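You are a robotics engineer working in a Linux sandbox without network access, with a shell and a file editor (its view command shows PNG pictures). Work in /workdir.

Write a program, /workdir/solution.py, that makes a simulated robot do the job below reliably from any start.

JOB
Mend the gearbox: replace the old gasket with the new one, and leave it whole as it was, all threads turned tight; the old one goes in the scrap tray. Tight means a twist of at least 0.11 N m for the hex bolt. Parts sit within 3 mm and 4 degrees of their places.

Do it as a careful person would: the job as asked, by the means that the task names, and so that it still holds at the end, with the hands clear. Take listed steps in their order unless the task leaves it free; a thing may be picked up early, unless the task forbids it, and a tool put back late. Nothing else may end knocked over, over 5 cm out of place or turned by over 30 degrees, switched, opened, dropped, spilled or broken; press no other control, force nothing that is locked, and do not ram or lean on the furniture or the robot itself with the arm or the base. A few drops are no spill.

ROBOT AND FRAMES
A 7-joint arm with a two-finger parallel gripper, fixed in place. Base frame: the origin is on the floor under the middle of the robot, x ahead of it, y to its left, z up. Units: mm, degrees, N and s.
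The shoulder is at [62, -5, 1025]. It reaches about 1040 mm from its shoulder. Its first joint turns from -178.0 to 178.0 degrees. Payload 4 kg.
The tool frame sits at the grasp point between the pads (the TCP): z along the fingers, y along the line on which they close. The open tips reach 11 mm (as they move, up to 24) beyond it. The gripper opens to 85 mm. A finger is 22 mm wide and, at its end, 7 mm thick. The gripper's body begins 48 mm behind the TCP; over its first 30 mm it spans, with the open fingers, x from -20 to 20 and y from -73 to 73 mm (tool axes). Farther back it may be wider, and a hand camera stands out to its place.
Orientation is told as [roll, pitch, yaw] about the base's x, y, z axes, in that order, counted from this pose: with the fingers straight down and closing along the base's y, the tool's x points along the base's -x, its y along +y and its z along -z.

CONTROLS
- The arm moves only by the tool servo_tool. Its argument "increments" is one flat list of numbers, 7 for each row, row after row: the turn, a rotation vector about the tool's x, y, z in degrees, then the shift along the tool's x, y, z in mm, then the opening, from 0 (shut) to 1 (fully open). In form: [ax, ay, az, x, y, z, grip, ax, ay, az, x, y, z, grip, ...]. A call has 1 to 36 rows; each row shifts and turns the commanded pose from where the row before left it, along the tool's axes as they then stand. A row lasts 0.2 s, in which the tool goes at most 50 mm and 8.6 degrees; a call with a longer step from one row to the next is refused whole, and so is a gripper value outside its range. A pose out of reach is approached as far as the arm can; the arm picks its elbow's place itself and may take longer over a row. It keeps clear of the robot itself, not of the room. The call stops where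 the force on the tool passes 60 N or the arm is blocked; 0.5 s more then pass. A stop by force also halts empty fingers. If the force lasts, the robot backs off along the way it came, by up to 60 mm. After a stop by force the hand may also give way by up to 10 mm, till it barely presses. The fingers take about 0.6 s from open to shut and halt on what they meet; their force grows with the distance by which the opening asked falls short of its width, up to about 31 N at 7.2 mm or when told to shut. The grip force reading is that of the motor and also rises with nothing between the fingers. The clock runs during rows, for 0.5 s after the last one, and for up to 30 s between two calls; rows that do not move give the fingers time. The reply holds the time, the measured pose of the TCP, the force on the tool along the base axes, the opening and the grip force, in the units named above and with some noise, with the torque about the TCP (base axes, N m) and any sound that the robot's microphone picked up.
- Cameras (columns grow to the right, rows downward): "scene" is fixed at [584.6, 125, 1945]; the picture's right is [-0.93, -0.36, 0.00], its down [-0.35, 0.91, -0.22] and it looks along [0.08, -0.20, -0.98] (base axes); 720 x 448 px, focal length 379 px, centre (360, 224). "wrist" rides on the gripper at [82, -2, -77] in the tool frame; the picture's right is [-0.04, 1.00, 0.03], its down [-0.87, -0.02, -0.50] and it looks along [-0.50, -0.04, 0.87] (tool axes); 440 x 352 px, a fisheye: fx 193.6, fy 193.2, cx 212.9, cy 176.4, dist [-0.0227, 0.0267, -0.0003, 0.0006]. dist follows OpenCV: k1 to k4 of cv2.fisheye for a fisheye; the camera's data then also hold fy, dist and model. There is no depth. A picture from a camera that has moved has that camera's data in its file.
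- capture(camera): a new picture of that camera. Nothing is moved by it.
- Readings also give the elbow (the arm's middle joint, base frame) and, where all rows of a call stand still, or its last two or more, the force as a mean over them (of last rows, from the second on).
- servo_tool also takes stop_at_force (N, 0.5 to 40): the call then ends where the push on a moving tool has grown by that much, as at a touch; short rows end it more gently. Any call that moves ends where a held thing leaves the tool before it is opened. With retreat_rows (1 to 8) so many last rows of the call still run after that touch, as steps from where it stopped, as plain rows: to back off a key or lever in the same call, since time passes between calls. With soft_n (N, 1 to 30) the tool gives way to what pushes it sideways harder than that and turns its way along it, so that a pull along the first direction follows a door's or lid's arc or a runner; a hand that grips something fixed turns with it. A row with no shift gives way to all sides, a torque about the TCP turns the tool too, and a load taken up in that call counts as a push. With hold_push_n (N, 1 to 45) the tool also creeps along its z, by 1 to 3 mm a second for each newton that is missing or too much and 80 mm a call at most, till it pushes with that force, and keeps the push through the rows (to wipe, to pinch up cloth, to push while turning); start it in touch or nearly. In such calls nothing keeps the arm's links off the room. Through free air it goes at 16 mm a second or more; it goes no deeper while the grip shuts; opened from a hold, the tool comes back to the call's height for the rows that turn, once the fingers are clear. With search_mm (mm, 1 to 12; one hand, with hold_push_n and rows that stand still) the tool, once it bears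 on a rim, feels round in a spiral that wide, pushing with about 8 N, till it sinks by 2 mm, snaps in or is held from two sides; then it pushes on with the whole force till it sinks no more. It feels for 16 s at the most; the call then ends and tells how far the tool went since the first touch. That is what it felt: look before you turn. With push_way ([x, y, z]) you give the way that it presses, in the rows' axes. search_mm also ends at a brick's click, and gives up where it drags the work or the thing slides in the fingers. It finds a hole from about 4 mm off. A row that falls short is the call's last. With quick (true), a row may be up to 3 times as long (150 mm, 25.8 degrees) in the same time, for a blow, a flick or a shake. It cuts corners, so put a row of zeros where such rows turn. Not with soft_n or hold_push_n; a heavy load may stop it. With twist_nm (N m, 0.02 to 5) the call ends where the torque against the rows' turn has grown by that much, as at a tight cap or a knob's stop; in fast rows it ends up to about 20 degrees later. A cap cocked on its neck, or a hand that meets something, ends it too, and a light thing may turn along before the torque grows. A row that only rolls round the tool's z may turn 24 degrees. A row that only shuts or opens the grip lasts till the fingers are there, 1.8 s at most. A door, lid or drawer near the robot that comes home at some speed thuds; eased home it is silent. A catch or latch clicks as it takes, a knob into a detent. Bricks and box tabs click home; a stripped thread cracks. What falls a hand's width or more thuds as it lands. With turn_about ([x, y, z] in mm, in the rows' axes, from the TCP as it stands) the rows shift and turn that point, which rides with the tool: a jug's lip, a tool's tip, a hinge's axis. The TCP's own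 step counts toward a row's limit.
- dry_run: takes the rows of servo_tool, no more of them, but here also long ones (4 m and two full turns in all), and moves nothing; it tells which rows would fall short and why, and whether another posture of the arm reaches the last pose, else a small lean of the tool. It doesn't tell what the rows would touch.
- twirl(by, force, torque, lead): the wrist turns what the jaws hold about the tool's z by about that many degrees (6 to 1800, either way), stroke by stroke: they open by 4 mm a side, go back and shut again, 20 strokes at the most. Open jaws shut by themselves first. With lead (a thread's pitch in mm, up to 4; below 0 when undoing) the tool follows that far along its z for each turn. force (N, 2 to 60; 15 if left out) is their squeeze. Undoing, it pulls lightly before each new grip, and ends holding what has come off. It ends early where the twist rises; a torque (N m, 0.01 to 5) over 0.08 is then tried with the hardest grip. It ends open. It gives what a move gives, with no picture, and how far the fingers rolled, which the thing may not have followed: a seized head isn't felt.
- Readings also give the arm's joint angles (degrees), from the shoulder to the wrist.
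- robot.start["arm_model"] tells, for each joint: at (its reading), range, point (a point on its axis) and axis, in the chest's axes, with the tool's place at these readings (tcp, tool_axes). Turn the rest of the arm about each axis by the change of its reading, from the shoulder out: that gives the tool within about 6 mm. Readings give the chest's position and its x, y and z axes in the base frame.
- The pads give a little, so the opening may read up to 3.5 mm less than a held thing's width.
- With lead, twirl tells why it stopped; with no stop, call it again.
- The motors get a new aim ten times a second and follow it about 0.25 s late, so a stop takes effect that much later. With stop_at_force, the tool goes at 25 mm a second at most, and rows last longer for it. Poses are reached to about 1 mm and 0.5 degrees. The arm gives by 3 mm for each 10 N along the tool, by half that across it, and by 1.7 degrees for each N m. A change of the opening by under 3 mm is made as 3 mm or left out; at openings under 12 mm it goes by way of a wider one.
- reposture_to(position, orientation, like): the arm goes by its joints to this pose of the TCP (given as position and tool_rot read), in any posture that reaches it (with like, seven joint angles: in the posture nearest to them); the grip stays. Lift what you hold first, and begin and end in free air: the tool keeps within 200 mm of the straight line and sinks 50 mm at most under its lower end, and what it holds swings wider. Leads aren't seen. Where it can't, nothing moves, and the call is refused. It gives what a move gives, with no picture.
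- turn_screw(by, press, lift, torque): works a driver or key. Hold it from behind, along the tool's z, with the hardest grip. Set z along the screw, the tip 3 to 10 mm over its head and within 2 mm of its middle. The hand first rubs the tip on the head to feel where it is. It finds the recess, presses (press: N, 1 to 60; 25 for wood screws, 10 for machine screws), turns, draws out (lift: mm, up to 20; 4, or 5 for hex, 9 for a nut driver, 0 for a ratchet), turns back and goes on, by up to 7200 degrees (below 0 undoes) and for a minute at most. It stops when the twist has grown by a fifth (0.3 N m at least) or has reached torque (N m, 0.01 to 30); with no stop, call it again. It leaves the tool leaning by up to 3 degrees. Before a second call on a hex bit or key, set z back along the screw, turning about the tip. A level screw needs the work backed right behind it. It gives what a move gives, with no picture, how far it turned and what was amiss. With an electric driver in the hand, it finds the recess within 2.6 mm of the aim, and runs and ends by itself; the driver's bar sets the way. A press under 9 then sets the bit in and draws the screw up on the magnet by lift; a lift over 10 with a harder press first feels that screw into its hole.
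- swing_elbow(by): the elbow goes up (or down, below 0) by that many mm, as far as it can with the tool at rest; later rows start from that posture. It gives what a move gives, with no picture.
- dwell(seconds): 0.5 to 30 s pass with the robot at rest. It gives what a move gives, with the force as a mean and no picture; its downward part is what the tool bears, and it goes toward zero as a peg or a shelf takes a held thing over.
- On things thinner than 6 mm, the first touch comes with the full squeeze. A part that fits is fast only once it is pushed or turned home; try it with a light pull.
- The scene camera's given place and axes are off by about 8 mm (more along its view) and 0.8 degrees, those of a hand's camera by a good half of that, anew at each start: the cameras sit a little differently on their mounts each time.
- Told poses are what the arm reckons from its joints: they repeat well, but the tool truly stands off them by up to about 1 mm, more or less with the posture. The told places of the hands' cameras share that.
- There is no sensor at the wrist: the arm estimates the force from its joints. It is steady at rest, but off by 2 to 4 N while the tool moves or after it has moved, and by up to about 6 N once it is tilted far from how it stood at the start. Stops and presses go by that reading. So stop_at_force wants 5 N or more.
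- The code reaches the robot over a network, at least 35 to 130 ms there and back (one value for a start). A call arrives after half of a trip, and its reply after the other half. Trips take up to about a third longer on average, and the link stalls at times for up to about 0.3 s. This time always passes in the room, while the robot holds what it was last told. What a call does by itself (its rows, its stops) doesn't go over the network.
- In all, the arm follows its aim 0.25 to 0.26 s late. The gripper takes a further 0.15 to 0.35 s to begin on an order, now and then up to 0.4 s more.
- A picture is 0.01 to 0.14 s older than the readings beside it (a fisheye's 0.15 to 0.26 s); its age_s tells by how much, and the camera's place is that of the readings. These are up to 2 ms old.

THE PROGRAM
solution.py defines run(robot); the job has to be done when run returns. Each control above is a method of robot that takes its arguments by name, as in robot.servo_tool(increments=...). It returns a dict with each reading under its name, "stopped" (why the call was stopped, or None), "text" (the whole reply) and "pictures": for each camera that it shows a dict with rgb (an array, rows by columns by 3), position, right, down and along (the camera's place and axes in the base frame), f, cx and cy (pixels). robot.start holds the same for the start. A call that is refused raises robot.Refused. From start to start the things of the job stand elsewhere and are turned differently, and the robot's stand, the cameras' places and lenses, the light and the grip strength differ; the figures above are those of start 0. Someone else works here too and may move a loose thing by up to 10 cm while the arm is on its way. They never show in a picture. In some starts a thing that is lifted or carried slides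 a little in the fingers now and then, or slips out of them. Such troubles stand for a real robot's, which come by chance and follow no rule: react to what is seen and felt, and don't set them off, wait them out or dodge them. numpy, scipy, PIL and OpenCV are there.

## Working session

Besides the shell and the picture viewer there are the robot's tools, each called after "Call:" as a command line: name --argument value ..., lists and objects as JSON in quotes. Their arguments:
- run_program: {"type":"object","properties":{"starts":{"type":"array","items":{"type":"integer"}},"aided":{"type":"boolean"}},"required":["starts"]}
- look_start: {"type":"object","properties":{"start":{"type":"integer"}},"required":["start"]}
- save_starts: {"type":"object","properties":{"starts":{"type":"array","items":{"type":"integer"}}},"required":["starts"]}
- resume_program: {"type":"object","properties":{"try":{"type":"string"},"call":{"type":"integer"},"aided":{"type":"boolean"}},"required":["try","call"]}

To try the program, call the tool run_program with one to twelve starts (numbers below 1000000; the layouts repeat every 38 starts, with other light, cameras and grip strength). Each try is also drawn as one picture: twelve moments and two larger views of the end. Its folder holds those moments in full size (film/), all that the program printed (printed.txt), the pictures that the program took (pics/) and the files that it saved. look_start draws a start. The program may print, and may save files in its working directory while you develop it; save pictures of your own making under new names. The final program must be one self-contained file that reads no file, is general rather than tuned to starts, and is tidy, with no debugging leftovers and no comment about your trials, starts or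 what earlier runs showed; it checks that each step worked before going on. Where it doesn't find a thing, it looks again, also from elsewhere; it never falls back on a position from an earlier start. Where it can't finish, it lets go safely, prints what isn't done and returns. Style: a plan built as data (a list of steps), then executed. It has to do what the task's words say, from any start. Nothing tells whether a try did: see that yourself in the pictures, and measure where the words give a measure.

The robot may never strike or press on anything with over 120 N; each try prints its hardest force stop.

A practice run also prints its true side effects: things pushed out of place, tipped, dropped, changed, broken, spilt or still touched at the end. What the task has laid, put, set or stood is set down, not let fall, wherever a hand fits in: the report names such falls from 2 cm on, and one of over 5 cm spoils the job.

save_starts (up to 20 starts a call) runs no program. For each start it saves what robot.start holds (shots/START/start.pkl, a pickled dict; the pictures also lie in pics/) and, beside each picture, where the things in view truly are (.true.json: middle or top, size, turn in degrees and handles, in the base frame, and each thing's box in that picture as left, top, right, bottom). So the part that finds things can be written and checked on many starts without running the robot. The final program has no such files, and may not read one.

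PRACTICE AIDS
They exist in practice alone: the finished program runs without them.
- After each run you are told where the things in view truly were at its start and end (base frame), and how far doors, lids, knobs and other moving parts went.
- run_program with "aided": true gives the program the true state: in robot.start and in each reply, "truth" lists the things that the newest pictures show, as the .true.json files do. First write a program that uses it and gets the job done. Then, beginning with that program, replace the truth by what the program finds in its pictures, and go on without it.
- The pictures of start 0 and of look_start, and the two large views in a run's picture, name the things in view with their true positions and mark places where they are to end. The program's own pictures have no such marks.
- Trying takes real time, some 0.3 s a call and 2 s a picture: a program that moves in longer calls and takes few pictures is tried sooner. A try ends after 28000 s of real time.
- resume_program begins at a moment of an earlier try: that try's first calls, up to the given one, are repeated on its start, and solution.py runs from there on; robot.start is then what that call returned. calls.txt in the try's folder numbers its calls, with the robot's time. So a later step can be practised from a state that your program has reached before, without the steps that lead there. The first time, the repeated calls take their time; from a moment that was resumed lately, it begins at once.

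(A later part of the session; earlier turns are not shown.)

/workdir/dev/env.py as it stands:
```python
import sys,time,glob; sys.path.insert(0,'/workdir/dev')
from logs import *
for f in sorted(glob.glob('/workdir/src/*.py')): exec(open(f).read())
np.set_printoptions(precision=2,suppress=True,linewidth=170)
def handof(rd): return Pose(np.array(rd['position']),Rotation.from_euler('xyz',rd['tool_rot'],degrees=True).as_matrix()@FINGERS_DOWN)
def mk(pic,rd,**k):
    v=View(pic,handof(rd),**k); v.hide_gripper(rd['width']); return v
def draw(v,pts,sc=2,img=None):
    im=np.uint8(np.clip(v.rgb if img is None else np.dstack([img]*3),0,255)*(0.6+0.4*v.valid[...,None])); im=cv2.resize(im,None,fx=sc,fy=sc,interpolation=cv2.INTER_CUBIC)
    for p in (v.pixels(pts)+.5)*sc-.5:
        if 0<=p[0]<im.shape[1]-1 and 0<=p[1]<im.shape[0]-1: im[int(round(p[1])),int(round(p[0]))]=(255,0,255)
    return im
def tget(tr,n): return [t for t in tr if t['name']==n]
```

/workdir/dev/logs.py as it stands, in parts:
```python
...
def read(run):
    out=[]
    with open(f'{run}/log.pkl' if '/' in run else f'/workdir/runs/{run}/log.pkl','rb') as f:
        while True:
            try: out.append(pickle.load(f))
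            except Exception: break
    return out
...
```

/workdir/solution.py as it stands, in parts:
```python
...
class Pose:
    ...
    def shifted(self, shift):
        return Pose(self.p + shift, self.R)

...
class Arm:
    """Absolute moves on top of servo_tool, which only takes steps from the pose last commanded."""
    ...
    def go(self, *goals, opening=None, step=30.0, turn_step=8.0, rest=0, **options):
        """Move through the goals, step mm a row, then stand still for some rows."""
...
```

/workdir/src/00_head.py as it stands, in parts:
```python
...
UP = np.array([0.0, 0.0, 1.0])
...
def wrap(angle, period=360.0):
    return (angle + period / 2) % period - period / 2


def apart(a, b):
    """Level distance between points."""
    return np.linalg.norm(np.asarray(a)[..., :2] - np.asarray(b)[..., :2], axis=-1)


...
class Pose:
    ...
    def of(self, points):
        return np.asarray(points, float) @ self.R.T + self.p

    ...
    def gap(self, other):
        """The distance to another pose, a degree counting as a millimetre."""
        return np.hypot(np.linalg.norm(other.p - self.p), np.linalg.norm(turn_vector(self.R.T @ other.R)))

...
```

Call:
run_program --starts '[7,8,9,10,12,20,21,24]' --aided true

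```text
start 7: the program ran to its end; ended at 184 s after 93 calls; force stops 0; side effects: none; picture: runs/019_start7/film.png
truly, at the start (base frame, mm): new gasket middle [710.0, 326.0, 809.0], turned -97.0 degrees; side cover middle [674.0, 1.0, 866.0], turned -94.0 degrees; hex bolt middle [718.0, 63.0, 858.0], turned -94.0 degrees; hex bolt middle [634.0, 68.0, 858.0], turned -94.0 degrees; hex bolt middle [705.0, -55.0, 859.0], turned 88.0 degrees; hex bolt middle [631.0, -50.0, 859.0], turned -94.0 degrees; old gasket middle [663.0, 2.0, 845.0], turned -94.0 degrees; scrap top [746.0, -235.0, 795.0], turned -50.0 degrees
truly, at the end (base frame, mm): new gasket middle [710.0, 326.0, 809.0], turned -97.0 degrees; side cover middle [674.0, 1.0, 866.0], turned -94.0 degrees; hex bolt middle [718.0, 63.0, 858.0], turned -94.0 degrees; hex bolt middle [634.0, 68.0, 858.0], turned -94.0 degrees; hex bolt middle [705.0, -55.0, 859.0], turned 88.0 degrees; hex bolt middle [631.0, -50.0, 859.0], turned -94.0 degrees; old gasket middle [663.0, 2.0, 845.0], turned -94.0 degrees; scrap top [746.0, -235.0, 795.0], turned -50.0 degrees; scrap tray middle [746.0, -235.0, 805.0], turned -50.0 degrees
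truly, parts that move: fuel tap turns from 0 (shut) to 60 (open) degrees: 0.1 at the start, 0.1 to 0.1 on the way, 0.1 at the end; choke lever turns from 0 (shut) to 45 (open) degrees: -0 at the start, -0 to -0 on the way, -0 at the end; throttle lever turns from 0 (shut) to 30 (open) degrees: 0 at the start, 0 to 0 on the way, 0 at the end
Trouble with the step 'calibrate the hand camera': the pictures of the new gasket do not agree
Trouble with the step 'measure the gearbox': the new gasket is not seen
Trouble with the step 'measure the gearbox': the new gasket is not seen
Trouble with the step 'measure the gearbox': the new gasket is not seen
Not done: measure the gearbox; undo bolt 1; stand bolt 1 on the bench; undo bolt 2; stand bolt 2 on the bench; undo bolt 3; stand bolt 3 on the bench; undo bolt 4; stand bolt 4 on the bench; take the cover off; put the old gasket in the scrap tray; lay the new gasket on the housing; put the cover back; set bolt 1 in its hole; set bolt 2 in its hole; set bolt 3 in its hole; set bolt 4 in its hole; screw bolt 1 in; screw bolt 2 in; screw bolt 3 in; screw bolt 4 in; tighten bolt 1; tighten bolt 2; tighten bolt 3; tighten bolt 4; inspect the work; take the hand away

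start 8: the program ran to its end; ended at 209 s after 82 calls; force stops 0; side effects: none; picture: runs/019_start8/film.png
truly, at the start (base frame, mm): new gasket middle [579.0, 310.0, 814.0], turned 131.0 degrees; side cover middle [546.0, -44.0, 872.0], turned -89.0 degrees; hex bolt middle [583.0, 20.0, 865.0], turned -169.0 degrees; hex bolt middle [500.0, 19.0, 866.0], turned 145.0 degrees; hex bolt middle [580.0, -97.0, 865.0], turned -89.0 degrees; hex bolt middle [507.0, -98.0, 866.0], turned -31.0 degrees; old gasket middle [534.0, -44.0, 852.0], turned -89.0 degrees; scrap top [585.0, -270.0, 802.0], turned -93.0 degrees; scrap tray middle [585.0, -270.0, 812.0], turned -93.0 degrees
truly, at the end (base frame, mm): new gasket middle [579.0, 310.0, 814.0], turned 131.0 degrees; side cover middle [546.0, -44.0, 872.0], turned -89.0 degrees; hex bolt middle [583.0, 20.0, 872.0], turned -3.0 degrees; hex bolt middle [500.0, 19.0, 866.0], turned 145.0 degrees; hex bolt middle [580.0, -97.0, 865.0], turned -89.0 degrees; hex bolt middle [507.0, -98.0, 866.0], turned -31.0 degrees; old gasket middle [534.0, -44.0, 852.0], turned -89.0 degrees; scrap top [585.0, -270.0, 802.0], turned -93.0 degrees; bolt block middle [581.0, 131.0, 813.0], turned -96.0 degrees; gasket rest middle [578.0, 291.0, 805.0], turned -46.0 degrees; scrap tray middle [585.0, -270.0, 812.0], turned -93.0 degrees; throttle lever middle [926.0, 196.0, 1029.0], turned to 0.0 degrees (shut 0.0, open 30.0); fuel tap middle [860.0, 296.0, 962.0], turned to 0.1 degrees (shut 0.0, open 60.0); choke lever middle [860.0, 296.0, 990.0], turned to -0.0 degrees (shut 0.0, open 45.0)
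truly, parts that move: choke lever turns from 0 (shut) to 45 (open) degrees: -0 at the start, -0 to -0 on the way, -0 at the end; fuel tap turns from 0 (shut) to 60 (open) degrees: 0.1 at the start, 0.1 to 0.1 on the way, 0.1 at the end; throttle lever turns from 0 (shut) to 30 (open) degrees: 0 at the start, 0 to 0 on the way, 0 at the end; ignition switch turns from 0 (shut) to 90 (open) degrees: 0 at the start, 0 to 0 on the way, 0 at the end
Trouble with the step 'stand bolt 1 on the bench': bolt 1 slipped out of the fingers
Trouble with the step 'stand bolt 1 on the bench': bolt 1 is nowhere to be seen
Trouble with the step 'stand bolt 1 on the bench': bolt 1 could not be gripped
Not done: stand bolt 1 on the bench; undo bolt 2; stand bolt 2 on the bench; undo bolt 3; stand bolt 3 on the bench; undo bolt 4; stand bolt 4 on the bench; take the cover off; put the old gasket in the scrap tray; lay the new gasket on the housing; put the cover back; set bolt 1 in its hole; set bolt 2 in its hole; set bolt 3 in its hole; set bolt 4 in its hole; screw bolt 1 in; screw bolt 2 in; screw bolt 3 in; screw bolt 4 in; tighten bolt 1; tighten bolt 2; tighten bolt 3; tighten bolt 4; inspect the work; take the hand away

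start 9: the program ran to its end; ended at 698 s after 262 calls; force stops 0; side effects: none; picture: runs/019_start9/film.png
truly, at the start (base frame, mm): new gasket middle [618.0, 184.0, 824.0], turned 123.0 degrees; side cover middle [563.0, -135.0, 884.0], turned -91.0 degrees; hex bolt middle [603.0, -71.0, 877.0], turned -151.0 degrees; hex bolt middle [519.0, -70.0, 876.0], turned -91.0 degrees; hex bolt middle [596.0, -189.0, 878.0], turned -17.0 degrees; hex bolt middle [522.0, -188.0, 878.0], turned -10.0 degrees; old gasket middle [551.0, -134.0, 863.0], turned -91.0 degrees; scrap top [591.0, -381.0, 813.0], turned -99.0 degrees; scrap tray middle [591.0, -381.0, 824.0], turned -99.0 degrees; bolt block middle [541.0, -11.0, 826.0], turned 89.0 degrees
truly, at the end (base frame, mm): new gasket middle [618.0, 184.0, 824.0], turned 123.0 degrees; side cover middle [719.0, 7.0, 831.0], turned -91.0 degrees; hex bolt middle [677.0, -97.0, 830.0], turned -14.0 degrees; hex bolt middle [728.0, -122.0, 830.0], turned 46.0 degrees; hex bolt middle [674.0, -210.0, 830.0], turned 165.0 degrees; hex bolt middle [677.0, -154.0, 830.0], turned 166.0 degrees; old gasket middle [707.0, 8.0, 809.0], turned -91.0 degrees; scrap top [591.0, -381.0, 813.0], turned -99.0 degrees; gasket rest middle [622.0, 182.0, 816.0], turned -88.0 degrees; choke lever middle [889.0, 195.0, 1001.0], turned to -0.0 degrees (shut 0.0, open 45.0); fuel tap middle [889.0, 195.0, 973.0], turned to 0.1 degrees (shut 0.0, open 60.0); bolt block middle [541.0, -11.0, 826.0], turned 89.0 degrees; fuel hose middle [913.0, 375.0, 814.0]
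truly, parts that move: throttle lever turns from 0 (shut) to 30 (open) degrees: 0 at the start, 0 to 0 on the way, 0 at the end; choke lever turns from 0 (shut) to 45 (open) degrees: -0 at the start, -0 to -0 on the way, -0 at the end; fuel tap turns from 0 (shut) to 60 (open) degrees: 0.1 at the start, 0.1 to 0.1 on the way, 0.1 at the end; ignition switch turns from 0 (shut) to 90 (open) degrees: 0 at the start, 0 to 0 on the way, 0 at the end
Trouble with the step 'put the old gasket in the scrap tray': the old gasket is nowhere to be seen
Trouble with the step 'put the old gasket in the scrap tray': the old gasket is nowhere to be seen
Trouble with the step 'put the old gasket in the scrap tray': the old gasket is nowhere to be seen
Not done: put the old gasket in the scrap tray; lay the new gasket on the housing; put the cover back; set bolt 1 in its hole; set bolt 2 in its hole; set bolt 3 in its hole; set bolt 4 in its hole; screw bolt 1 in; screw bolt 2 in; screw bolt 3 in; screw bolt 4 in; tighten bolt 1; tighten bolt 2; tighten bolt 3; tighten bolt 4; inspect the work; take the hand away

start 10: the program ran to its end; ended at 208 s after 82 calls; force stops 0; side effects: none; picture: runs/019_start10/film.png
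truly, at the start (base frame, mm): new gasket middle [557.0, 354.0, 808.0], turned -55.0 degrees; side cover middle [612.0, 15.0, 868.0], turned -84.0 degrees; hex bolt middle [645.0, 84.0, 861.0], turned 112.0 degrees; hex bolt middle [560.0, 75.0, 862.0], turned 88.0 degrees; hex bolt middle [651.0, -35.0, 861.0], turned -80.0 degrees; hex bolt middle [576.0, -42.0, 860.0], turned -84.0 degrees; old gasket middle [600.0, 14.0, 847.0], turned -84.0 degrees; scrap top [673.0, -203.0, 796.0], turned -77.0 degrees
truly, at the end (base frame, mm): new gasket middle [557.0, 354.0, 808.0], turned -55.0 degrees; side cover middle [612.0, 15.0, 868.0], turned -84.0 degrees; hex bolt middle [645.0, 84.0, 866.0], turned -117.0 degrees; hex bolt middle [560.0, 75.0, 862.0], turned 88.0 degrees; hex bolt middle [651.0, -35.0, 861.0], turned -80.0 degrees; hex bolt middle [576.0, -42.0, 860.0], turned -84.0 degrees; old gasket middle [600.0, 14.0, 847.0], turned -84.0 degrees; scrap top [673.0, -203.0, 796.0], turned -77.0 degrees; bolt block middle [612.0, 200.0, 807.0], turned -31.0 degrees; scrap tray middle [673.0, -203.0, 807.0], turned -77.0 degrees; gasket rest middle [556.0, 359.0, 800.0], turned -58.0 degrees; throttle lever middle [971.0, 286.0, 1023.0], turned to 0.0 degrees (shut 0.0, open 30.0); fuel tap middle [897.0, 381.0, 956.0], turned to 0.1 degrees (shut 0.0, open 60.0); choke lever middle [897.0, 381.0, 984.0], turned to -0.0 degrees (shut 0.0, open 45.0)
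truly, parts that move: choke lever turns from 0 (shut) to 45 (open) degrees: -0 at the start, -0 to -0 on the way, -0 at the end; fuel tap turns from 0 (shut) to 60 (open) degrees: 0.1 at the start, 0.1 to 0.1 on the way, 0.1 at the end; throttle lever turns from 0 (shut) to 30 (open) degrees: 0 at the start, 0 to 0 on the way, 0 at the end
Trouble with the step 'stand bolt 1 on the bench': bolt 1 slipped out of the fingers
Trouble with the step 'stand bolt 1 on the bench': bolt 1 is nowhere to be seen
Trouble with the step 'stand bolt 1 on the bench': bolt 1 could not be gripped
Not done: stand bolt 1 on the bench; undo bolt 2; stand bolt 2 on the bench; undo bolt 3; stand bolt 3 on the bench; undo bolt 4; stand bolt 4 on the bench; take the cover off; put the old gasket in the scrap tray; lay the new gasket on the housing; put the cover back; set bolt 1 in its hole; set bolt 2 in its hole; set bolt 3 in its hole; set bolt 4 in its hole; screw bolt 1 in; screw bolt 2 in; screw bolt 3 in; screw bolt 4 in; tighten bolt 1; tighten bolt 2; tighten bolt 3; tighten bolt 4; inspect the work; take the hand away

start 12: the program ran to its end; ended at 288 s after 85 calls; force stops 0; side effects: none; picture: runs/019_start12/film.png
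truly, at the start (base frame, mm): new gasket middle [722.0, 204.0, 817.0], turned -94.0 degrees; side cover middle [709.0, -84.0, 874.0], turned -88.0 degrees; hex bolt middle [746.0, -20.0, 866.0], turned -88.0 degrees; hex bolt middle [662.0, -22.0, 866.0], turned -88.0 degrees; hex bolt middle [744.0, -136.0, 867.0], turned 3.0 degrees; hex bolt middle [670.0, -138.0, 866.0], turned -88.0 degrees; old gasket middle [697.0, -85.0, 853.0], turned -88.0 degrees; scrap top [745.0, -319.0, 803.0], turned -79.0 degrees
truly, at the end (base frame, mm): new gasket middle [722.0, 204.0, 817.0], turned -94.0 degrees; side cover middle [709.0, -84.0, 874.0], turned -88.0 degrees; hex bolt middle [828.0, -11.0, 806.0], turned -72.0 degrees; hex bolt middle [662.0, -22.0, 866.0], turned -88.0 degrees; hex bolt middle [744.0, -136.0, 867.0], turned 3.0 degrees; hex bolt middle [869.0, -32.0, 809.0], turned 25.0 degrees; old gasket middle [697.0, -85.0, 853.0], turned -88.0 degrees; scrap top [745.0, -319.0, 803.0], turned -79.0 degrees; bolt block middle [685.0, 41.0, 813.0], turned -89.0 degrees; scrap tray middle [745.0, -319.0, 814.0], turned -79.0 degrees; gasket rest middle [726.0, 205.0, 808.0], turned -94.0 degrees; throttle lever middle [1086.0, 160.0, 1031.0], turned to 0.0 degrees (shut 0.0, open 30.0); fuel tap middle [1019.0, 260.0, 963.0], turned to 0.1 degrees (shut 0.0, open 60.0); choke lever middle [1019.0, 260.0, 991.0], turned to -0.0 degrees (shut 0.0, open 45.0); leaflet middle [1244.0, -220.0, 935.0], turned -89.0 degrees
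truly, parts that move: fuel tap turns from 0 (shut) to 60 (open) degrees: 0.1 at the start, 0.1 to 0.1 on the way, 0.1 at the end; choke lever turns from 0 (shut) to 45 (open) degrees: -0 at the start, -0 to -0 on the way, -0 at the end; throttle lever turns from 0 (shut) to 30 (open) degrees: 0 at the start, 0 to 0 on the way, 0 at the end; ignition switch turns from 0 (shut) to 90 (open) degrees: 0 at the start, 0 to 0 on the way, 0 at the end
Trouble with the step 'stand bolt 2 on the bench': stopped in row 6: the held thing left the tool; the commanded pose is now the measured one

start 20: the program ran to its end; ended at 262 s after 117 calls; force stops 0; side effects: none; picture: runs/019_start20/film.png
truly, at the start (base frame, mm): new gasket middle [761.0, 344.0, 815.0], turned -104.0 degrees; side cover middle [699.0, 8.0, 872.0], turned -92.0 degrees; hex bolt middle [739.0, 70.0, 866.0], turned 45.0 degrees; hex bolt middle [656.0, 72.0, 866.0], turned 93.0 degrees; hex bolt middle [731.0, -46.0, 864.0], turned -92.0 degrees; hex bolt middle [658.0, -44.0, 864.0], turned -92.0 degrees; old gasket middle [687.0, 8.0, 851.0], turned -92.0 degrees; scrap top [724.0, -229.0, 802.0], turned -94.0 degrees
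truly, at the end (base frame, mm): new gasket middle [761.0, 344.0, 815.0], turned -104.0 degrees; side cover middle [699.0, 8.0, 872.0], turned -92.0 degrees; hex bolt middle [739.0, 70.0, 871.0], turned -180.0 degrees; hex bolt middle [656.0, 72.0, 866.0], turned 93.0 degrees; hex bolt middle [731.0, -46.0, 864.0], turned -92.0 degrees; hex bolt middle [658.0, -44.0, 864.0], turned -92.0 degrees; old gasket middle [687.0, 8.0, 851.0], turned -92.0 degrees; scrap top [724.0, -229.0, 802.0], turned -94.0 degrees; scrap tray middle [724.0, -229.0, 813.0], turned -94.0 degrees
truly, parts that move: fuel tap turns from 0 (shut) to 60 (open) degrees: 0.1 at the start, 0.1 to 0.1 on the way, 0.1 at the end; choke lever turns from 0 (shut) to 45 (open) degrees: -0 at the start, -0 to -0 on the way, -0 at the end; throttle lever turns from 0 (shut) to 30 (open) degrees: 0 at the start, 0 to 0 on the way, 0 at the end
Trouble with the step 'stand bolt 1 on the bench': bolt 1 is nowhere to be seen
Trouble with the step 'stand bolt 1 on the bench': bolt 1 is nowhere to be seen
Trouble with the step 'stand bolt 1 on the bench': bolt 1 is nowhere to be seen
Not done: stand bolt 1 on the bench; undo bolt 2; stand bolt 2 on the bench; undo bolt 3; stand bolt 3 on the bench; undo bolt 4; stand bolt 4 on the bench; take the cover off; put the old gasket in the scrap tray; lay the new gasket on the housing; put the cover back; set bolt 1 in its hole; set bolt 2 in its hole; set bolt 3 in its hole; set bolt 4 in its hole; screw bolt 1 in; screw bolt 2 in; screw bolt 3 in; screw bolt 4 in; tighten bolt 1; tighten bolt 2; tighten bolt 3; tighten bolt 4; inspect the work; take the hand away

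start 21: the program ran to its end; ended at 493 s after 172 calls; force stops 0; side effects: none; picture: runs/019_start21/film.png
truly, at the start (base frame, mm): new gasket middle [707.0, 354.0, 809.0], turned 107.0 degrees; side cover middle [666.0, 33.0, 869.0], turned -90.0 degrees; hex bolt middle [706.0, 98.0, 861.0], turned -90.0 degrees; hex bolt middle [619.0, 99.0, 863.0], turned 83.0 degrees; hex bolt middle [701.0, -22.0, 862.0], turned -27.0 degrees; hex bolt middle [625.0, -22.0, 862.0], turned -169.0 degrees; old gasket middle [654.0, 33.0, 847.0], turned -90.0 degrees; scrap top [703.0, -185.0, 796.0], turned -81.0 degrees; bolt block middle [638.0, 198.0, 810.0], turned 92.0 degrees; gasket rest middle [708.0, 347.0, 800.0], turned -72.0 degrees
truly, at the end (base frame, mm): new gasket middle [707.0, 354.0, 809.0], turned 107.0 degrees; side cover middle [666.0, 33.0, 869.0], turned -90.0 degrees; hex bolt middle [763.0, 177.0, 813.0], turned 64.0 degrees; hex bolt middle [619.0, 99.0, 863.0], turned 83.0 degrees; hex bolt middle [701.0, -22.0, 866.0], turned 124.0 degrees; hex bolt middle [781.0, 115.0, 813.0], turned 4.0 degrees; old gasket middle [654.0, 33.0, 847.0], turned -90.0 degrees; scrap top [703.0, -185.0, 796.0], turned -81.0 degrees; scrap tray middle [703.0, -185.0, 807.0], turned -81.0 degrees; bolt block middle [638.0, 198.0, 810.0], turned 92.0 degrees; gasket rest middle [708.0, 347.0, 800.0], turned -72.0 degrees; leaflet middle [1125.0, -107.0, 927.0], turned -87.0 degrees; throttle lever middle [1050.0, 267.0, 1023.0], turned to 0.0 degrees (shut 0.0, open 30.0)
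truly, parts that move: fuel tap turns from 0 (shut) to 60 (open) degrees: 0.1 at the start, 0.1 to 0.1 on the way, 0.1 at the end; choke lever turns from 0 (shut) to 45 (open) degrees: -0 at the start, -0 to -0 on the way, -0 at the end; throttle lever turns from 0 (shut) to 30 (open) degrees: 0 at the start, 0 to 0 on the way, 0 at the end
Trouble with the step 'measure the gearbox': the gearbox is not seen clearly
Trouble with the step 'stand bolt 3 on the bench': bolt 3 slipped out of the fingers
Trouble with the step 'stand bolt 3 on the bench': bolt 3 is nowhere to be seen
Trouble with the step 'stand bolt 3 on the bench': bolt 3 could not be gripped
Not done: stand bolt 3 on the bench; undo bolt 4; stand bolt 4 on the bench; take the cover off; put the old gasket in the scrap tray; lay the new gasket on the housing; put the cover back; set bolt 1 in its hole; set bolt 2 in its hole; set bolt 3 in its hole; set bolt 4 in its hole; screw bolt 1 in; screw bolt 2 in; screw bolt 3 in; screw bolt 4 in; tighten bolt 1; tighten bolt 2; tighten bolt 3; tighten bolt 4; inspect the work; take the hand away

start 24: the program ran to its end; ended at 746 s after 262 calls; force stops 0; side effects: none; picture: runs/019_start24/film.png
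truly, at the start (base frame, mm): new gasket middle [717.0, 277.0, 823.0], turned 136.0 degrees; side cover middle [708.0, -66.0, 884.0], turned -91.0 degrees; hex bolt middle [742.0, -122.0, 876.0], turned 157.0 degrees; hex bolt middle [665.0, -121.0, 875.0], turned -91.0 degrees; old gasket middle [695.0, -66.0, 862.0], turned -91.0 degrees; scrap top [701.0, -297.0, 810.0], turned -104.0 degrees
truly, at the end (base frame, mm): new gasket middle [717.0, 277.0, 823.0], turned 136.0 degrees; side cover middle [873.0, -56.0, 828.0], turned -91.0 degrees; hex bolt middle [796.0, 181.0, 828.0], turned 53.0 degrees; hex bolt middle [854.0, -215.0, 828.0], turned 54.0 degrees; hex bolt middle [844.0, 211.0, 828.0], turned -66.0 degrees; hex bolt middle [820.0, -168.0, 828.0], turned 55.0 degrees; old gasket middle [861.0, -55.0, 807.0], turned -91.0 degrees; scrap top [701.0, -297.0, 810.0], turned -104.0 degrees; gasket rest middle [714.0, 264.0, 814.0], turned -47.0 degrees; bolt block middle [757.0, 95.0, 821.0], turned -88.0 degrees
truly, parts that move: fuel tap turns from 0 (shut) to 60 (open) degrees: 0.1 at the start, 0.1 to 0.1 on the way, 0.1 at the end; choke lever turns from 0 (shut) to 45 (open) degrees: -0 at the start, -0 to -0 on the way, -0 at the end; throttle lever turns from 0 (shut) to 30 (open) degrees: 0 at the start, 0 to 0 on the way, 0 at the end; starter lever turns from 0 (shut) to 90 (open) degrees: -0 at the start, -0 to -0 on the way, -0 at the end; ignition switch turns from 0 (shut) to 90 (open) degrees: 0 at the start, 0 to 0 on the way, 0 at the end
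Trouble with the step 'put the old gasket in the scrap tray': the old gasket is nowhere to be seen
Trouble with the step 'put the old gasket in the scrap tray': the old gasket is nowhere to be seen
Trouble with the step 'put the old gasket in the scrap tray': the old gasket is nowhere to be seen
Not done: put the old gasket in the scrap tray; lay the new gasket on the housing; put the cover back; set bolt 1 in its hole; set bolt 2 in its hole; set bolt 3 in its hole; set bolt 4 in its hole; screw bolt 1 in; screw bolt 2 in; screw bolt 3 in; screw bolt 4 in; tighten bolt 1; tighten bolt 2; tighten bolt 3; tighten bolt 4; inspect the work; take the hand away
```

```bash
cd /workdir && cat > dev/trace.py <<'E'
"""trace.py RUN [step substring] [-q]: compact trace; -q only notes"""
exec(open('/workdir/dev/env.py').read())
Q=lambda p:Pose(np.array(p[0]),np.array(p[1]))
def true_pose(tr,name,near,s):
    key={'the new gasket':'new gasket','the old gasket':'old gasket','the cover':'side cover'}.get(name,'hex bolt')
    T=tget(tr or [],key)
    if not T: return None,None
    t=min(T,key=lambda t:apart(t['centre'],near))
    return t,{'side cover':np.array([5.75,3.2,19.9])*s,'hex bolt':UP*21*s}.get(key,np.array([5.5,-8.3,-.75])*s)
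def trace(run,sel='',quiet=False):
    on=False;n=0;tr=None;last=None
    for name,kw,r in read(run):
        if name in('mark','start'): continue
        if name=='note':
            if kw['kind']=='step':
                on=any(x in kw['title'] for x in sel.split('|'))
                if on: print('##',kw['i'],kw['title'],'@',kw['n'])
            elif not on: pass
            elif kw['kind']=='fit':
                q=Q(kw['pose']); t,c=true_pose(tr,kw['name'],q.p,kw['size'])
                print('    fit',kw['name'],'v%d f%d sh %.2f moved %.1f tilt %.1f'%(kw['views'],kw['free'],kw['share'],q.gap(Q(kw['guess'])),q.tilt),*(('err',np.round(q.of(c)-t['centre'],1),'%.1f'%wrap(q.yaw-t['yaw'],60 if 'bolt' in kw['name'] else 360),'ttilt',t['tilt']) if t else (np.round(q.p),)))
            else: print('    ',*[round(v,1) if isinstance(v,float) else v for v in kw.values()])
            continue
        n+=1
        if name=='capture':
            tr=r.get('truth')
            if on and not quiet:
                T=[t for t in tr or [] if t['name'] in('hex bolt','side cover','new gasket','old gasket')]
                T=sorted(T,key=lambda t:np.linalg.norm(np.array(t['centre'])-last['position']))[:2]
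                print(n,'cap',*[(t['name'][:5],[int(v) for v in t['centre']],int(t['yaw']),t['tilt']) for t in T])
        else:
            last=r
            if on and not quiet: print(n,name[:5],r['t'],r['position'],np.round(r['tool_rot']).astype(int),'F',np.round(r['contact_force']).astype(int),'w',r['width'],(r['stopped'] or '')[:60],r.get('fingers rolled',''),r.get('sound',''))
if __name__=='__main__':
    a=[x for x in sys.argv[1:] if x!='-q']; trace(a[0],a[1] if len(a)>1 else '','-q' in sys.argv)
E
python3 dev/trace.py 019_start10 'bolt 1' | head -42; python3 dev/trace.py 019_start8 'bolt 1' | sed -n 14,36p
```

```text
## 4 undo bolt 1 @ 21
22 servo 52.0 [645.3, 84.1, 916.7] [ 0  0 38] F [-2 -1  2] w 24.8   
23 servo 55.0 [644.6, 84.4, 898.5] [ 0  0 38] F [-4 -1  0] w 24.8   
     lower -0.3
24 servo 60.9 [645.2, 84.3, 900.3] [  0   0 -22] F [-2 -1 -1] w 12.4   
25 servo 66.2 [645.7, 84.1, 900.3] [ 0  0 38] F [-3 -1  1] w 25.3   
26 servo 71.8 [645.2, 84.3, 901.0] [  0   0 -22] F [-4  0  0] w 12.4   
27 servo 77.4 [645.1, 84.5, 901.5] [ 0  0 38] F [-3 -1  0] w 25.3   
28 servo 83.1 [645.6, 84.1, 902.5] [  0   0 -22] F [-1 -1 -1] w 12.4   
29 servo 88.9 [645.0, 84.5, 901.8] [ 0  0 38] F [-2  0  1] w 25.3   
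30 servo 94.5 [645.5, 84.3, 903.1] [  0   0 -22] F [-1  0 -1] w 12.4   
31 servo 100.0 [644.7, 84.9, 902.8] [ 0  0 38] F [-3 -1  0] w 25.3   
32 servo 105.6 [645.5, 84.1, 904.2] [  0   0 -22] F [-4  0 -1] w 12.4   
33 servo 111.2 [644.8, 84.2, 904.2] [ 0  0 38] F [-3 -2  1] w 25.3   
34 servo 117.1 [645.3, 84.0, 904.6] [  0   0 -22] F [-3 -2  0] w 12.4   
35 servo 122.8 [645.1, 84.6, 904.7] [ 0  0 38] F [-3 -2  0] w 25.3   
36 twirl 135.3 [645.6, 83.3, 910.8] [  0   0 -12] F [-4 -1 -1] w 12.4 it has come off its thread and is still held -310.0 
37 servo 140.5 [645.0, 83.5, 910.6] [   0    0 -178] F [-2  0  0] w 12.4   
38 servo 141.6 [645.0, 83.6, 910.6] [   0    0 -178] F [-2  0  0] w 25.3   
39 servo 142.4 [644.7, 83.8, 925.8] [   0    0 -178] F [-3 -1  0] w 25.3   
## 5 stand bolt 1 on the bench @ 39
40 servo 144.9 [749.8, 12.3, 995.1] [   0    5 -178] F [-3  0 -1] w 85.1   
41 cap ('hex b', [651, -35, 861], -80, 0) ('hex b', [645, 84, 866], -114, 0)
42 servo 148.2 [645.2, 84.4, 937.2] [   0    0 -178] F [-2  0  1] w 25.3   
43 cap ('hex b', [645, 84, 866], -114, 0) ('side ', [612, 15, 868], -84, 0)
    fit bolt 1 v1 f3 sh 0.73 moved 1.2 tilt 0.0 err [1.1 0.7 0. ] -3.8 ttilt 0
44 servo 149.4 [646.2, 85.4, 918.3] [   0    0 -178] F [-2  1  0] w 25.3   
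45 servo 151.8 [646.3, 85.5, 904.9] [   0    0 -178] F [-2 -1  1] w 25.3   
     lower -0.4
46 servo 153.1 [646.4, 84.4, 905.1] [   0    0 -178] F [-3 -3  2] w 12.9   
47 servo 155.3 [646.8, 86.1, 936.7] [   0    0 -178] F [-3  1  2] w 0.0 stopped in row 9: the held thing left the tool; the commande  
     trouble Unfinished('bolt 1 slipped out of the fingers')
## 5 stand bolt 1 on the bench @ 47
48 servo 158.6 [751.3, 13.4, 995.1] [   0    6 -178] F [-2 -1  1] w 85.1   
49 cap ('hex b', [651, -35, 861], -80, 0) ('hex b', [645, 84, 866], -117, 0)
50 servo 162.3 [646.6, 87.1, 968.7] [   0    1 -178] F [-5  1  1] w 25.5   
51 cap ('hex b', [645, 84, 866], -117, 0) ('side ', [612, 15, 868], -84, 0)
    fit bolt 1 v1 f3 sh 0.53 moved 13.7 tilt 0.6 err [15.5  2.8 31.8] -0.8 ttilt 0
52 servo 165.9 [672.4, 59.1, 974.7] [  0 -10 138] F [-3 -3 -1] w 85.1   
53 cap ('hex b', [645, 84, 866], -117, 0) ('side ', [612, 15, 868], -84, 0)
54 servo 170.6 [687.4, 104.4, 974.9] [   0  -10 -122] F [-4 -1  0] w 85.1   
55 cap ('hex b', [645, 84, 866], -117, 0) ('side ', [612, 15, 868], -84, 0)
33 servo 111.2 [583.5, 20.4, 908.1] [ 0  0 32] F [1 1 1] w 25.3   
34 servo 116.5 [582.6, 20.3, 908.5] [  0   0 -28] F [-3  3  1] w 12.4   
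35 servo 122.6 [583.4, 19.4, 909.1] [ 0  0 32] F [1 0 2] w 25.3   
36 twirl 135.3 [582.7, 20.2, 914.9] [  0   0 -18] F [-1  2 -2] w 12.4 it has come off its thread and is still held -310.0 
37 servo 140.5 [583.0, 19.8, 914.0] [  0   0 175] F [0 0 2] w 12.4   
38 servo 142.1 [583.0, 19.8, 914.4] [  0   0 175] F [0 0 3] w 25.3   
39 servo 142.8 [582.9, 20.1, 929.5] [  0   0 175] F [ 0 -1  0] w 25.3   
## 5 stand bolt 1 on the bench @ 39
40 servo 145.7 [709.6, -58.3, 1002.9] [  0  -1 176] F [-1  1  2] w 85.1   
41 cap ('hex b', [580, -97, 865], -89, 0) ('hex b', [583, 20, 872], 2, 0)
42 servo 149.4 [583.0, 19.8, 941.0] [  0   0 175] F [ 1 -2  2] w 25.5   
43 cap ('hex b', [583, 20, 872], 2, 0) ('side ', [546, -44, 872], -89, 0)
    fit bolt 1 v1 f3 sh 0.61 moved 0.7 tilt 0.0 err [ 0.6 -0.  -1.7] -6.6 ttilt 0
44 servo 150.8 [583.7, 20.0, 922.9] [  0   0 175] F [1 1 2] w 25.5   
45 servo 153.2 [583.9, 20.4, 909.2] [  0   0 175] F [2 1 3] w 25.5   
     lower 0.1
46 servo 154.3 [583.8, 19.9, 909.1] [  0   0 175] F [2 0 3] w 12.4   
47 servo 156.1 [584.1, 20.0, 930.9] [  0   0 175] F [1 1 1] w 0.0 stopped in row 7: the held thing left the tool; the commande  
     trouble Unfinished('bolt 1 slipped out of the fingers')
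## 5 stand bolt 1 on the bench @ 47
48 servo 158.9 [709.4, -58.2, 1004.0] [  0  -1 176] F [1 1 0] w 85.1   
49 cap ('hex b', [580, -97, 865], -89, 0) ('hex b', [583, 20, 872], -3, 0)
50 servo 162.7 [584.1, 20.2, 962.6] [  0   0 176] F [ 0 -1  2] w 25.3   
```

```bash
cd /workdir && for s in 9 24 21 20 12; do echo == $s; python3 dev/trace.py 019_start$s 'undo|stand' | grep -A7 twirl | grep -E "twirl|cap" | cut -c1-140; done; python3 dev/trace.py 019_start21 'undo bolt 3'
```

```text
== 9
36 twirl 131.4 [602.8, -71.0, 925.4] [  0   0 -28] F [-2  0 -1] w 12.3 it has come off its thread and is still held -310.0 
41 cap ('hex b', [596, -189, 878], -17, 0) ('hex b', [603, -71, 882], -15, 0)
71 twirl 246.9 [521.7, -187.2, 925.3] [  0   0 -42] F [-1  0 -2] w 12.3 it has come off its thread and is still held -310.0 
76 cap ('hex b', [596, -189, 878], -17, 0) ('side ', [563, -135, 884], -91, 0)
106 twirl 367.4 [595.0, -188.4, 924.8] [  0   0 -39] F [-1  0 -1] w 12.3 it has come off its thread and is still held -310.0 
111 cap ('hex b', [596, -189, 882], 163, 0) ('hex b', [677, -154, 830], 166, 0)
141 twirl 485.6 [519.3, -69.2, 925.3] [  0   0 -28] F [-2  0 -2] w 12.3 it has come off its thread and is still held -310.0 
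146 cap ('hex b', [677, -154, 830], 166, 0) ('hex b', [674, -210, 830], 165, 0)
== 24
36 twirl 145.5 [748.4, -1.9, 927.5] [  0   0 -20] F [ 0  0 -1] w 12.7 it has come off its thread and is still held -310.0 
41 cap ('hex b', [742, -122, 876], 157, 0) ('side ', [708, -66, 884], -91, 0)
71 twirl 270.8 [665.3, -120.9, 926.8] [  0   0 -32] F [ 3  1 -1] w 12.7 it has come off its thread and is still held -310.0 
76 cap ('hex b', [742, -122, 876], 157, 0) ('side ', [708, -66, 884], -91, 0)
106 twirl 403.7 [741.2, -122.9, 926.7] [  0   0 -40] F [2 0 1] w 12.7 it has come off its thread and is still held -300.0 
111 cap ('hex b', [742, -122, 881], -66, 0) ('side ', [708, -67, 884], -91, 0)
141 twirl 528.7 [661.9, 0.6, 926.9] [  0   0 -20] F [0 0 0] w 12.7 it has come off its thread and is still held -310.0 
146 cap ('side ', [708, -66, 884], -91, 0) ('old g', [696, -66, 862], -91, 0)
== 21
56 twirl 175.5 [705.5, 97.3, 910.3] [  0   0 -12] F [ 0 -1  0] w 12.9 it has come off its thread and is still held -310.0 
61 cap ('hex b', [706, 98, 866], 60, 0) ('hex b', [701, -22, 862], -27, 0)
91 twirl 293.7 [623.6, -22.6, 910.2] [  0   0 -22] F [0 0 0] w 12.9 it has come off its thread and is still held -310.0 
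96 cap ('hex b', [701, -22, 862], -27, 0) ('side ', [666, 33, 869], -90, 0)
126 twirl 419.3 [699.5, -22.6, 910.1] [  0   0 -22] F [-1  1 -1] w 12.9 it has come off its thread and is still held -310.0 
131 cap ('hex b', [701, -22, 866], 136, 0) ('side ', [666, 33, 869], -90, 0)
== 20
36 twirl 141.8 [739.0, 69.0, 912.8] [  0   0 -14] F [ 0  2 -3] w 11.8 it has come off its thread and is still held -310.0 
41 cap ('hex b', [739, 70, 871], -180, 0) ('hex b', [731, -46, 864], -92, 0)
== 12
36 twirl 141.3 [745.3, -19.8, 915.5] [  0   0 -22] F [ 0  1 -2] w 12.4 it has come off its thread and is still held -310.0 
41 cap ('hex b', [744, -136, 867], 3, 0) ('side ', [709, -84, 874], -88, 0)
71 twirl 263.1 [670.8, -137.8, 915.3] [  0   0 -33] F [-2  0 -2] w 12.4 it has come off its thread and is still held -310.0 
76 cap ('hex b', [744, -136, 867], 3, 0) ('side ', [709, -84, 874], -88, 0)
## 8 undo bolt 3 @ 111
112 servo 333.0 [700.2, -23.0, 916.1] [ 0  0 28] F [-1  1  0] w 24.8   
113 servo 336.0 [700.1, -22.2, 898.2] [ 0  0 28] F [-1  1  1] w 24.8   
     lower 0.1
114 servo 341.9 [700.4, -22.2, 899.0] [  0   0 -32] F [ 0  1 -1] w 12.9   
115 servo 347.7 [700.6, -22.5, 899.2] [ 0  0 28] F [0 0 0] w 24.8   
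116 servo 353.6 [700.5, -22.3, 899.7] [  0   0 -32] F [-2  1  0] w 12.9   
117 servo 359.5 [700.5, -22.2, 900.5] [ 0  0 28] F [-1  0 -1] w 24.8   
118 servo 365.3 [700.5, -22.0, 901.0] [  0   0 -32] F [-1  1  0] w 12.9   
119 servo 371.2 [700.5, -22.1, 901.6] [ 0  0 28] F [ 0  1 -1] w 24.4   
120 servo 377.1 [700.5, -22.4, 902.3] [  0   0 -32] F [-1  1  2] w 12.9   
121 servo 383.1 [700.3, -22.2, 901.7] [ 0  0 28] F [1 1 0] w 24.8   
122 servo 388.9 [700.3, -22.7, 903.0] [  0   0 -32] F [ 1  1 -1] w 12.9   
123 servo 394.8 [699.9, -22.9, 902.8] [ 0  0 28] F [0 0 0] w 24.4   
124 servo 401.0 [700.3, -22.4, 904.1] [  0   0 -32] F [1 2 0] w 12.9   
125 servo 407.0 [700.0, -22.3, 904.0] [ 0  0 28] F [0 0 0] w 24.8   
126 twirl 419.3 [699.5, -22.6, 910.1] [  0   0 -22] F [-1  1 -1] w 12.9 it has come off its thread and is still held -310.0 
127 servo 424.2 [699.6, -22.3, 909.8] [   0    0 -176] F [0 1 0] w 12.9   
128 servo 425.4 [699.6, -22.9, 910.2] [   0    0 -176] F [0 1 1] w 24.8   
129 servo 426.2 [699.5, -23.0, 924.1] [   0    0 -176] F [0 1 0] w 24.8   
```

```bash
cd /workdir && python3 dev/trace.py 019_start12 'stand' | cut -c1-150; python3 dev/trace.py 019_start9 'cover off' | cut -c1-150
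```

```text
## 5 stand bolt 1 on the bench @ 39
40 servo 150.7 [808.2, -104.7, 996.9] [  0  17 173] F [-1  0  0] w 85.1   
41 cap ('hex b', [744, -136, 867], 3, 0) ('side ', [709, -84, 874], -88, 0)
42 servo 154.1 [742.3, -20.0, 942.4] [  0  10 173] F [-1 -1 -1] w 25.2   
43 cap ('hex b', [746, -20, 871], 70, 0) ('side ', [709, -84, 874], -88, 0)
    fit bolt 1 v1 f3 sh 0.82 moved 0.7 tilt 0.0 err [ 0.4  0.2 -0. ] -17.0 ttilt 0
44 servo 155.3 [742.7, -19.2, 923.6] [  0  10 173] F [-2  0  0] w 25.2   
45 servo 157.6 [743.0, -19.2, 909.6] [  0  10 173] F [1 0 1] w 25.2   
     lower -0.6
46 servo 158.8 [742.9, -19.9, 909.6] [  0  10 173] F [ 0 -1  0] w 13.7   
47 servo 161.1 [743.2, -19.6, 942.1] [  0  10 173] F [ 0 -1 -1] w 12.4   
48 servo 163.5 [818.8, -27.9, 973.6] [  0  14 173] F [0 0 0] w 12.4   
49 cap ('hex b', [825, -29, 935], 51, 1) ('side ', [709, -84, 874], -88, 0)
50 servo 165.5 [818.0, -28.0, 869.8] [  0  10 173] F [-2 -1  0] w 12.4   
51 cap ('hex b', [821, -29, 831], 52, 4) ('side ', [709, -84, 874], -88, 0)
52 servo 166.3 [818.3, -27.9, 867.4] [  0  10 173] F [1 1 1] w 12.4   
53 servo 169.3 [819.1, -27.4, 858.6] [  0  10 173] F [-1  0 -1] w 12.4 stopped in row 10: the force on the tool changed by as much   
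     lower 0.4
54 servo 170.5 [817.7, -27.6, 859.0] [  0  10 173] F [ 1  0 -1] w 25.2   
55 servo 172.4 [817.6, -27.6, 888.4] [  0  10 173] F [-2  0  0] w 25.2   
56 cap ('hex b', [828, -11, 806], -72, 80) ('side ', [709, -84, 874], -88, 0)
    fit bolt 1 v1 f3 sh 0.46 moved 16.5 tilt 0.0 err [-2.2 -0.9 13.6] 5.0 ttilt 80
## 7 stand bolt 2 on the bench @ 74
75 servo 272.7 [808.6, -105.2, 996.3] [  0  17 173] F [ 0 -1  1] w 85.1   
76 cap ('hex b', [744, -136, 867], 3, 0) ('side ', [709, -84, 874], -88, 0)
77 servo 276.3 [666.1, -137.8, 942.3] [  0  11 173] F [ 0 -1  0] w 25.2   
78 cap ('hex b', [670, -138, 871], 53, 0) ('side ', [709, -84, 874], -88, 0)
    fit bolt 2 v1 f3 sh 0.81 moved 0.6 tilt 0.0 err [ 1.2 -0.2 -0. ] 0.0 ttilt 0
79 servo 277.5 [667.0, -138.0, 923.4] [  0  11 173] F [ 0 -1  2] w 25.2   
80 servo 279.9 [667.2, -138.0, 909.7] [  0  11 173] F [-1 -2  1] w 25.2   
     lower -0.5
81 servo 281.0 [667.2, -138.1, 910.0] [  0  11 173] F [-1 -1  1] w 12.4   
82 servo 283.2 [667.2, -138.3, 942.3] [  0  11 173] F [-1  1 -1] w 12.4   
83 servo 286.1 [817.2, -70.1, 973.3] [  0  15 173] F [-1 -2  0] w 12.4   
84 cap ('hex b', [823, -71, 934], 53, 4) ('hex b', [744, -136, 867], 3, 0)
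85 servo 287.8 [817.8, -69.7, 869.9] [  0  11 173] F [0 0 1] w 0.0 stopped in row 6: the held thing left the tool; the commande  
     trouble Unfinished('stopped in row 6: the held thing left the tool; the commanded pose is now the measured one')
## 12 take the cover off @ 161
162 servo 521.8 [703.2, -174.4, 1013.8] [  0   2 166] F [-1  0  0] w 85.1   
163 cap ('hex b', [677, -154, 830], 166, 0) ('hex b', [674, -210, 830], 165, 0)
164 servo 526.6 [560.1, -129.7, 943.6] [  0   0 -91] F [-1  1  0] w 68.4   
165 cap ('side ', [563, -134, 884], -91, 0) ('old g', [551, -134, 863], -91, 0)
    fit the cover v1 f3 sh 1.00 moved 1.1 tilt 0.0 err [ 0.3  0.8 -1.4] -0.3 ttilt 0
166 servo 527.6 [560.4, -128.2, 929.0] [  0   0 -91] F [-1  0  0] w 68.4   
167 servo 530.6 [560.4, -128.4, 911.0] [  0   0 -91] F [-1  0  1] w 68.4   
     lower -0.3
168 servo 531.9 [559.9, -128.4, 911.0] [  0   0 -92] F [-1  0  1] w 40.9   
169 servo 534.2 [560.0, -128.3, 943.6] [  0   0 -92] F [-2  1 -4] w 40.9   
170 servo 537.4 [714.3, 12.7, 982.3] [  0   0 -92] F [ 0  0 -4] w 40.9   
171 cap ('side ', [718, 7, 956], -91, 0) ('old g', [706, 7, 934], -91, 0)
    fit the cover v1 f6 sh 0.94 moved 0.9 tilt 0.7 err [-0.5  0.6 -2. ] -0.3 ttilt 0
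172 servo 539.4 [714.8, 13.4, 868.3] [  0   0 -92] F [-2  0 -3] w 40.9   
173 cap ('side ', [718, 7, 842], -91, 1) ('old g', [706, 8, 821], -91, 1)
    fit the cover v1 f6 sh 0.95 moved 0.5 tilt 0.2 err [-0.4  1.5 -1.7] -0.1 ttilt 1
174 servo 540.4 [714.6, 13.3, 864.4] [  0   0 -91] F [-2  0 -3] w 40.9   
175 servo 543.0 [715.4, 13.5, 857.3] [  0   0 -92] F [-2  1 -2] w 40.9 stopped in row 10: the force on the tool changed by as much   
     lower 1.3
176 servo 544.2 [714.9, 13.4, 857.0] [  0   0 -92] F [-1  0  0] w 67.6   
177 servo 546.1 [714.6, 13.4, 886.9] [  0   0 -92] F [ 0  1 -1] w 67.6   
178 cap ('side ', [719, 7, 831], -91, 0) ('old g', [707, 8, 809], -91, 0)
    fit the cover v1 f3 sh 0.98 moved 1.0 tilt 0.0 err [-0.6  1.2 -3. ] -0.4 ttilt 0
```

```bash
cd /workdir && head -12 dev/ex5.py; grep -E "gasket|cover|up|grip" runs/010_start0/printed.txt | tail -14 | cut -c1-170; cat > dev/mk.sh <<'E'
#!/bin/bash
# mk.sh [experiment.py]: build solution.py with the logger
cd /workdir; cat src/*.py "$@" dev/logger.py > solution.py; python3 -c "import solution"
E
chmod +x dev/mk.sh; cat > dev/ex15.py <<'E'
def run(robot):
    arm=Arm(robot); arm.opening=0
    def say(tag):
        robot.capture(camera='wrist'); r=arm.reading; print(tag,r['position'],r['contact_force'],*[(robot.truth[n][0]['centre'],robot.truth[n][0]['foot_top_z']) for n in('side cover','old gasket')],r.get('sound',''))
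    say('start')
    for k in range(6): arm.go(arm.aim.shifted(UP*2)); say('up')
    arm.go(arm.aim.shifted(UP*30)); say('up')
E
dev/mk.sh dev/ex15.py
```

```text
def look(a,name,target,yaw,pitch,dist):
    R=RZ(yaw)@rot(0,pitch,0)
    along=R@np.array([-0.5,-0.04,0.87]); up=-R@np.array([-0.87,-0.02,-0.5])
    d=along*np.cos(0.2)+up*np.sin(0.2)
    cam=np.array(target)-d*dist
    p=cam-R@np.array([82,-2,-77])
    a.move(p,R); a.setgrip(a.grip)
    return a.cap(name)
def run(robot):
    a=Arm(robot); a.note('z',robot.dwell(seconds=0.5)); a.grip=.8
    R=rot(0,0,185)
    a.note('tiny',robot.servo_tool(increments=[0,0,0,0,0,.04,.8]*36))
     side cover [635.0, -43.0, 871.0] -85.0 0 [851.0, 891.0]
grip t 527.0 p [633.8, -37.8, 900.8] r [-0.2, 0.3, -175.0] F [2.1, -2.4, -1.9] T [-0.02, 0.12, 0.06] w 40.0 gf 30.9  
     side cover [635.0, -43.0, 871.0] -85.0 0 [851.0, 891.0]
     old gasket [623.0, -44.0, 850.0] -85.0 0 [849.0, 851.0]
up t 527.9 p [633.8, -37.7, 901.0] r [0.0, 0.3, -175.0] F [2.5, -2.2, -4.1] T [-0.18, 0.04, 0.07] w 40.0 gf 31.1  
up t 528.6 p [633.0, -37.5, 902.4] r [-0.2, 0.3, -175.1] F [1.6, -1.7, -5.9] T [-0.03, 0.11, -0.04] w 40.0 gf 30.8  
up t 529.4 p [633.3, -36.0, 906.2] r [-0.1, 0.3, -175.1] F [1.2, 0.8, -4.6] T [-0.36, 0.2, -0.24] w 40.0 gf 30.1  
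up t 530.2 p [633.2, -36.2, 907.2] r [-0.3, 0.2, -175.1] F [0.9, 1.8, -5.2] T [-0.12, 0.18, -0.18] w 40.0 gf 30.4  
up t 531.0 p [633.1, -36.2, 909.5] r [-0.3, 0.3, -175.2] F [0.8, 1.8, -5.2] T [-0.23, 0.1, -0.21] w 40.0 gf 31.1  
up t 531.7 p [633.2, -36.0, 911.9] r [-0.3, 0.3, -175.2] F [1.6, 0.7, -5.3] T [-0.14, 0.3, -0.16] w 40.0 gf 30.9  
     side cover [634.0, -41.0, 883.0] -85.0 1 [862.0, 903.0]
     old gasket [623.0, -44.0, 850.0] -85.0 0 [849.0, 851.0]
     side cover [634.0, -42.0, 921.0] -85.0 0 [900.0, 942.0]
     old gasket [623.0, -44.0, 850.0] -85.0 0 [849.0, 851.0]
```

Call:
resume_program --try "019_start9" --call 168 --aided true

```text
start 9: the program ran to its end; ended at 538 s after 15 calls; force stops 0; side effects: gc cover is still touched; picture: runs/020_start9/film.png
truly, at the start (base frame, mm): new gasket middle [618.0, 184.0, 824.0], turned 123.0 degrees; side cover middle [563.0, -135.0, 884.0], turned -91.0 degrees; hex bolt middle [603.0, -71.0, 877.0], turned -151.0 degrees; hex bolt middle [519.0, -70.0, 876.0], turned -91.0 degrees; hex bolt middle [596.0, -189.0, 878.0], turned -17.0 degrees; hex bolt middle [522.0, -188.0, 878.0], turned -10.0 degrees; old gasket middle [551.0, -134.0, 863.0], turned -91.0 degrees; scrap top [591.0, -381.0, 813.0], turned -99.0 degrees; scrap tray middle [591.0, -381.0, 824.0], turned -99.0 degrees; bolt block middle [541.0, -11.0, 826.0], turned 89.0 degrees
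truly, at the end (base frame, mm): new gasket middle [618.0, 184.0, 824.0], turned 123.0 degrees; side cover middle [564.0, -135.0, 926.0], turned -91.0 degrees; hex bolt middle [677.0, -97.0, 830.0], turned -14.0 degrees; hex bolt middle [728.0, -122.0, 830.0], turned 46.0 degrees; hex bolt middle [674.0, -210.0, 830.0], turned 165.0 degrees; hex bolt middle [677.0, -154.0, 830.0], turned 166.0 degrees; old gasket middle [552.0, -134.0, 905.0], turned -91.0 degrees; scrap top [591.0, -381.0, 813.0], turned -99.0 degrees; bolt block middle [541.0, -11.0, 826.0], turned 89.0 degrees; scrap tray middle [591.0, -381.0, 824.0], turned -99.0 degrees; gasket rest middle [622.0, 182.0, 816.0], turned -88.0 degrees
truly, parts that move: throttle lever turns from 0 (shut) to 30 (open) degrees: 0 at the start, 0 to 0 on the way, 0 at the end; choke lever turns from 0 (shut) to 45 (open) degrees: -0 at the start, -0 to -0 on the way, -0 at the end; fuel tap turns from 0 (shut) to 60 (open) degrees: 0.1 at the start, 0.1 to 0.1 on the way, 0.1 at the end
start [559.8, -128.2, 910.9] [-0.7, 0.3, 0.7] ([563.0, -134.0, 884.0], [864.0, 904.0]) ([551.0, -134.0, 863.0], [862.0, 864.0]) 
up [559.7, -128.1, 911.3] [-1.0, 0.5, -2.2] ([563.0, -134.0, 885.0], [864.0, 905.0]) ([551.0, -134.0, 863.0], [863.0, 864.0]) 
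up [559.9, -128.1, 914.0] [-0.8, 0.5, -3.9] ([563.0, -134.0, 887.0], [867.0, 907.0]) ([551.0, -134.0, 866.0], [865.0, 867.0]) 
up [559.8, -127.8, 916.3] [-1.3, 0.8, -3.5] ([563.0, -134.0, 889.0], [869.0, 910.0]) ([551.0, -134.0, 868.0], [867.0, 869.0]) 
up [560.1, -127.8, 918.2] [-0.9, 0.6, -4.3] ([563.0, -134.0, 891.0], [871.0, 912.0]) ([551.0, -134.0, 870.0], [869.0, 871.0]) 
up [560.0, -128.1, 920.3] [-1.2, 0.4, -4.0] ([563.0, -134.0, 893.0], [873.0, 914.0]) ([552.0, -134.0, 872.0], [871.0, 873.0]) 
up [560.5, -128.1, 923.4] [-0.7, 0.3, -4.5] ([564.0, -134.0, 896.0], [876.0, 917.0]) ([552.0, -134.0, 875.0], [875.0, 876.0]) 
up [560.1, -128.6, 953.2] [-2.3, 0.8, -4.6] ([564.0, -135.0, 926.0], [906.0, 947.0]) ([552.0, -134.0, 905.0], [904.0, 906.0])
```

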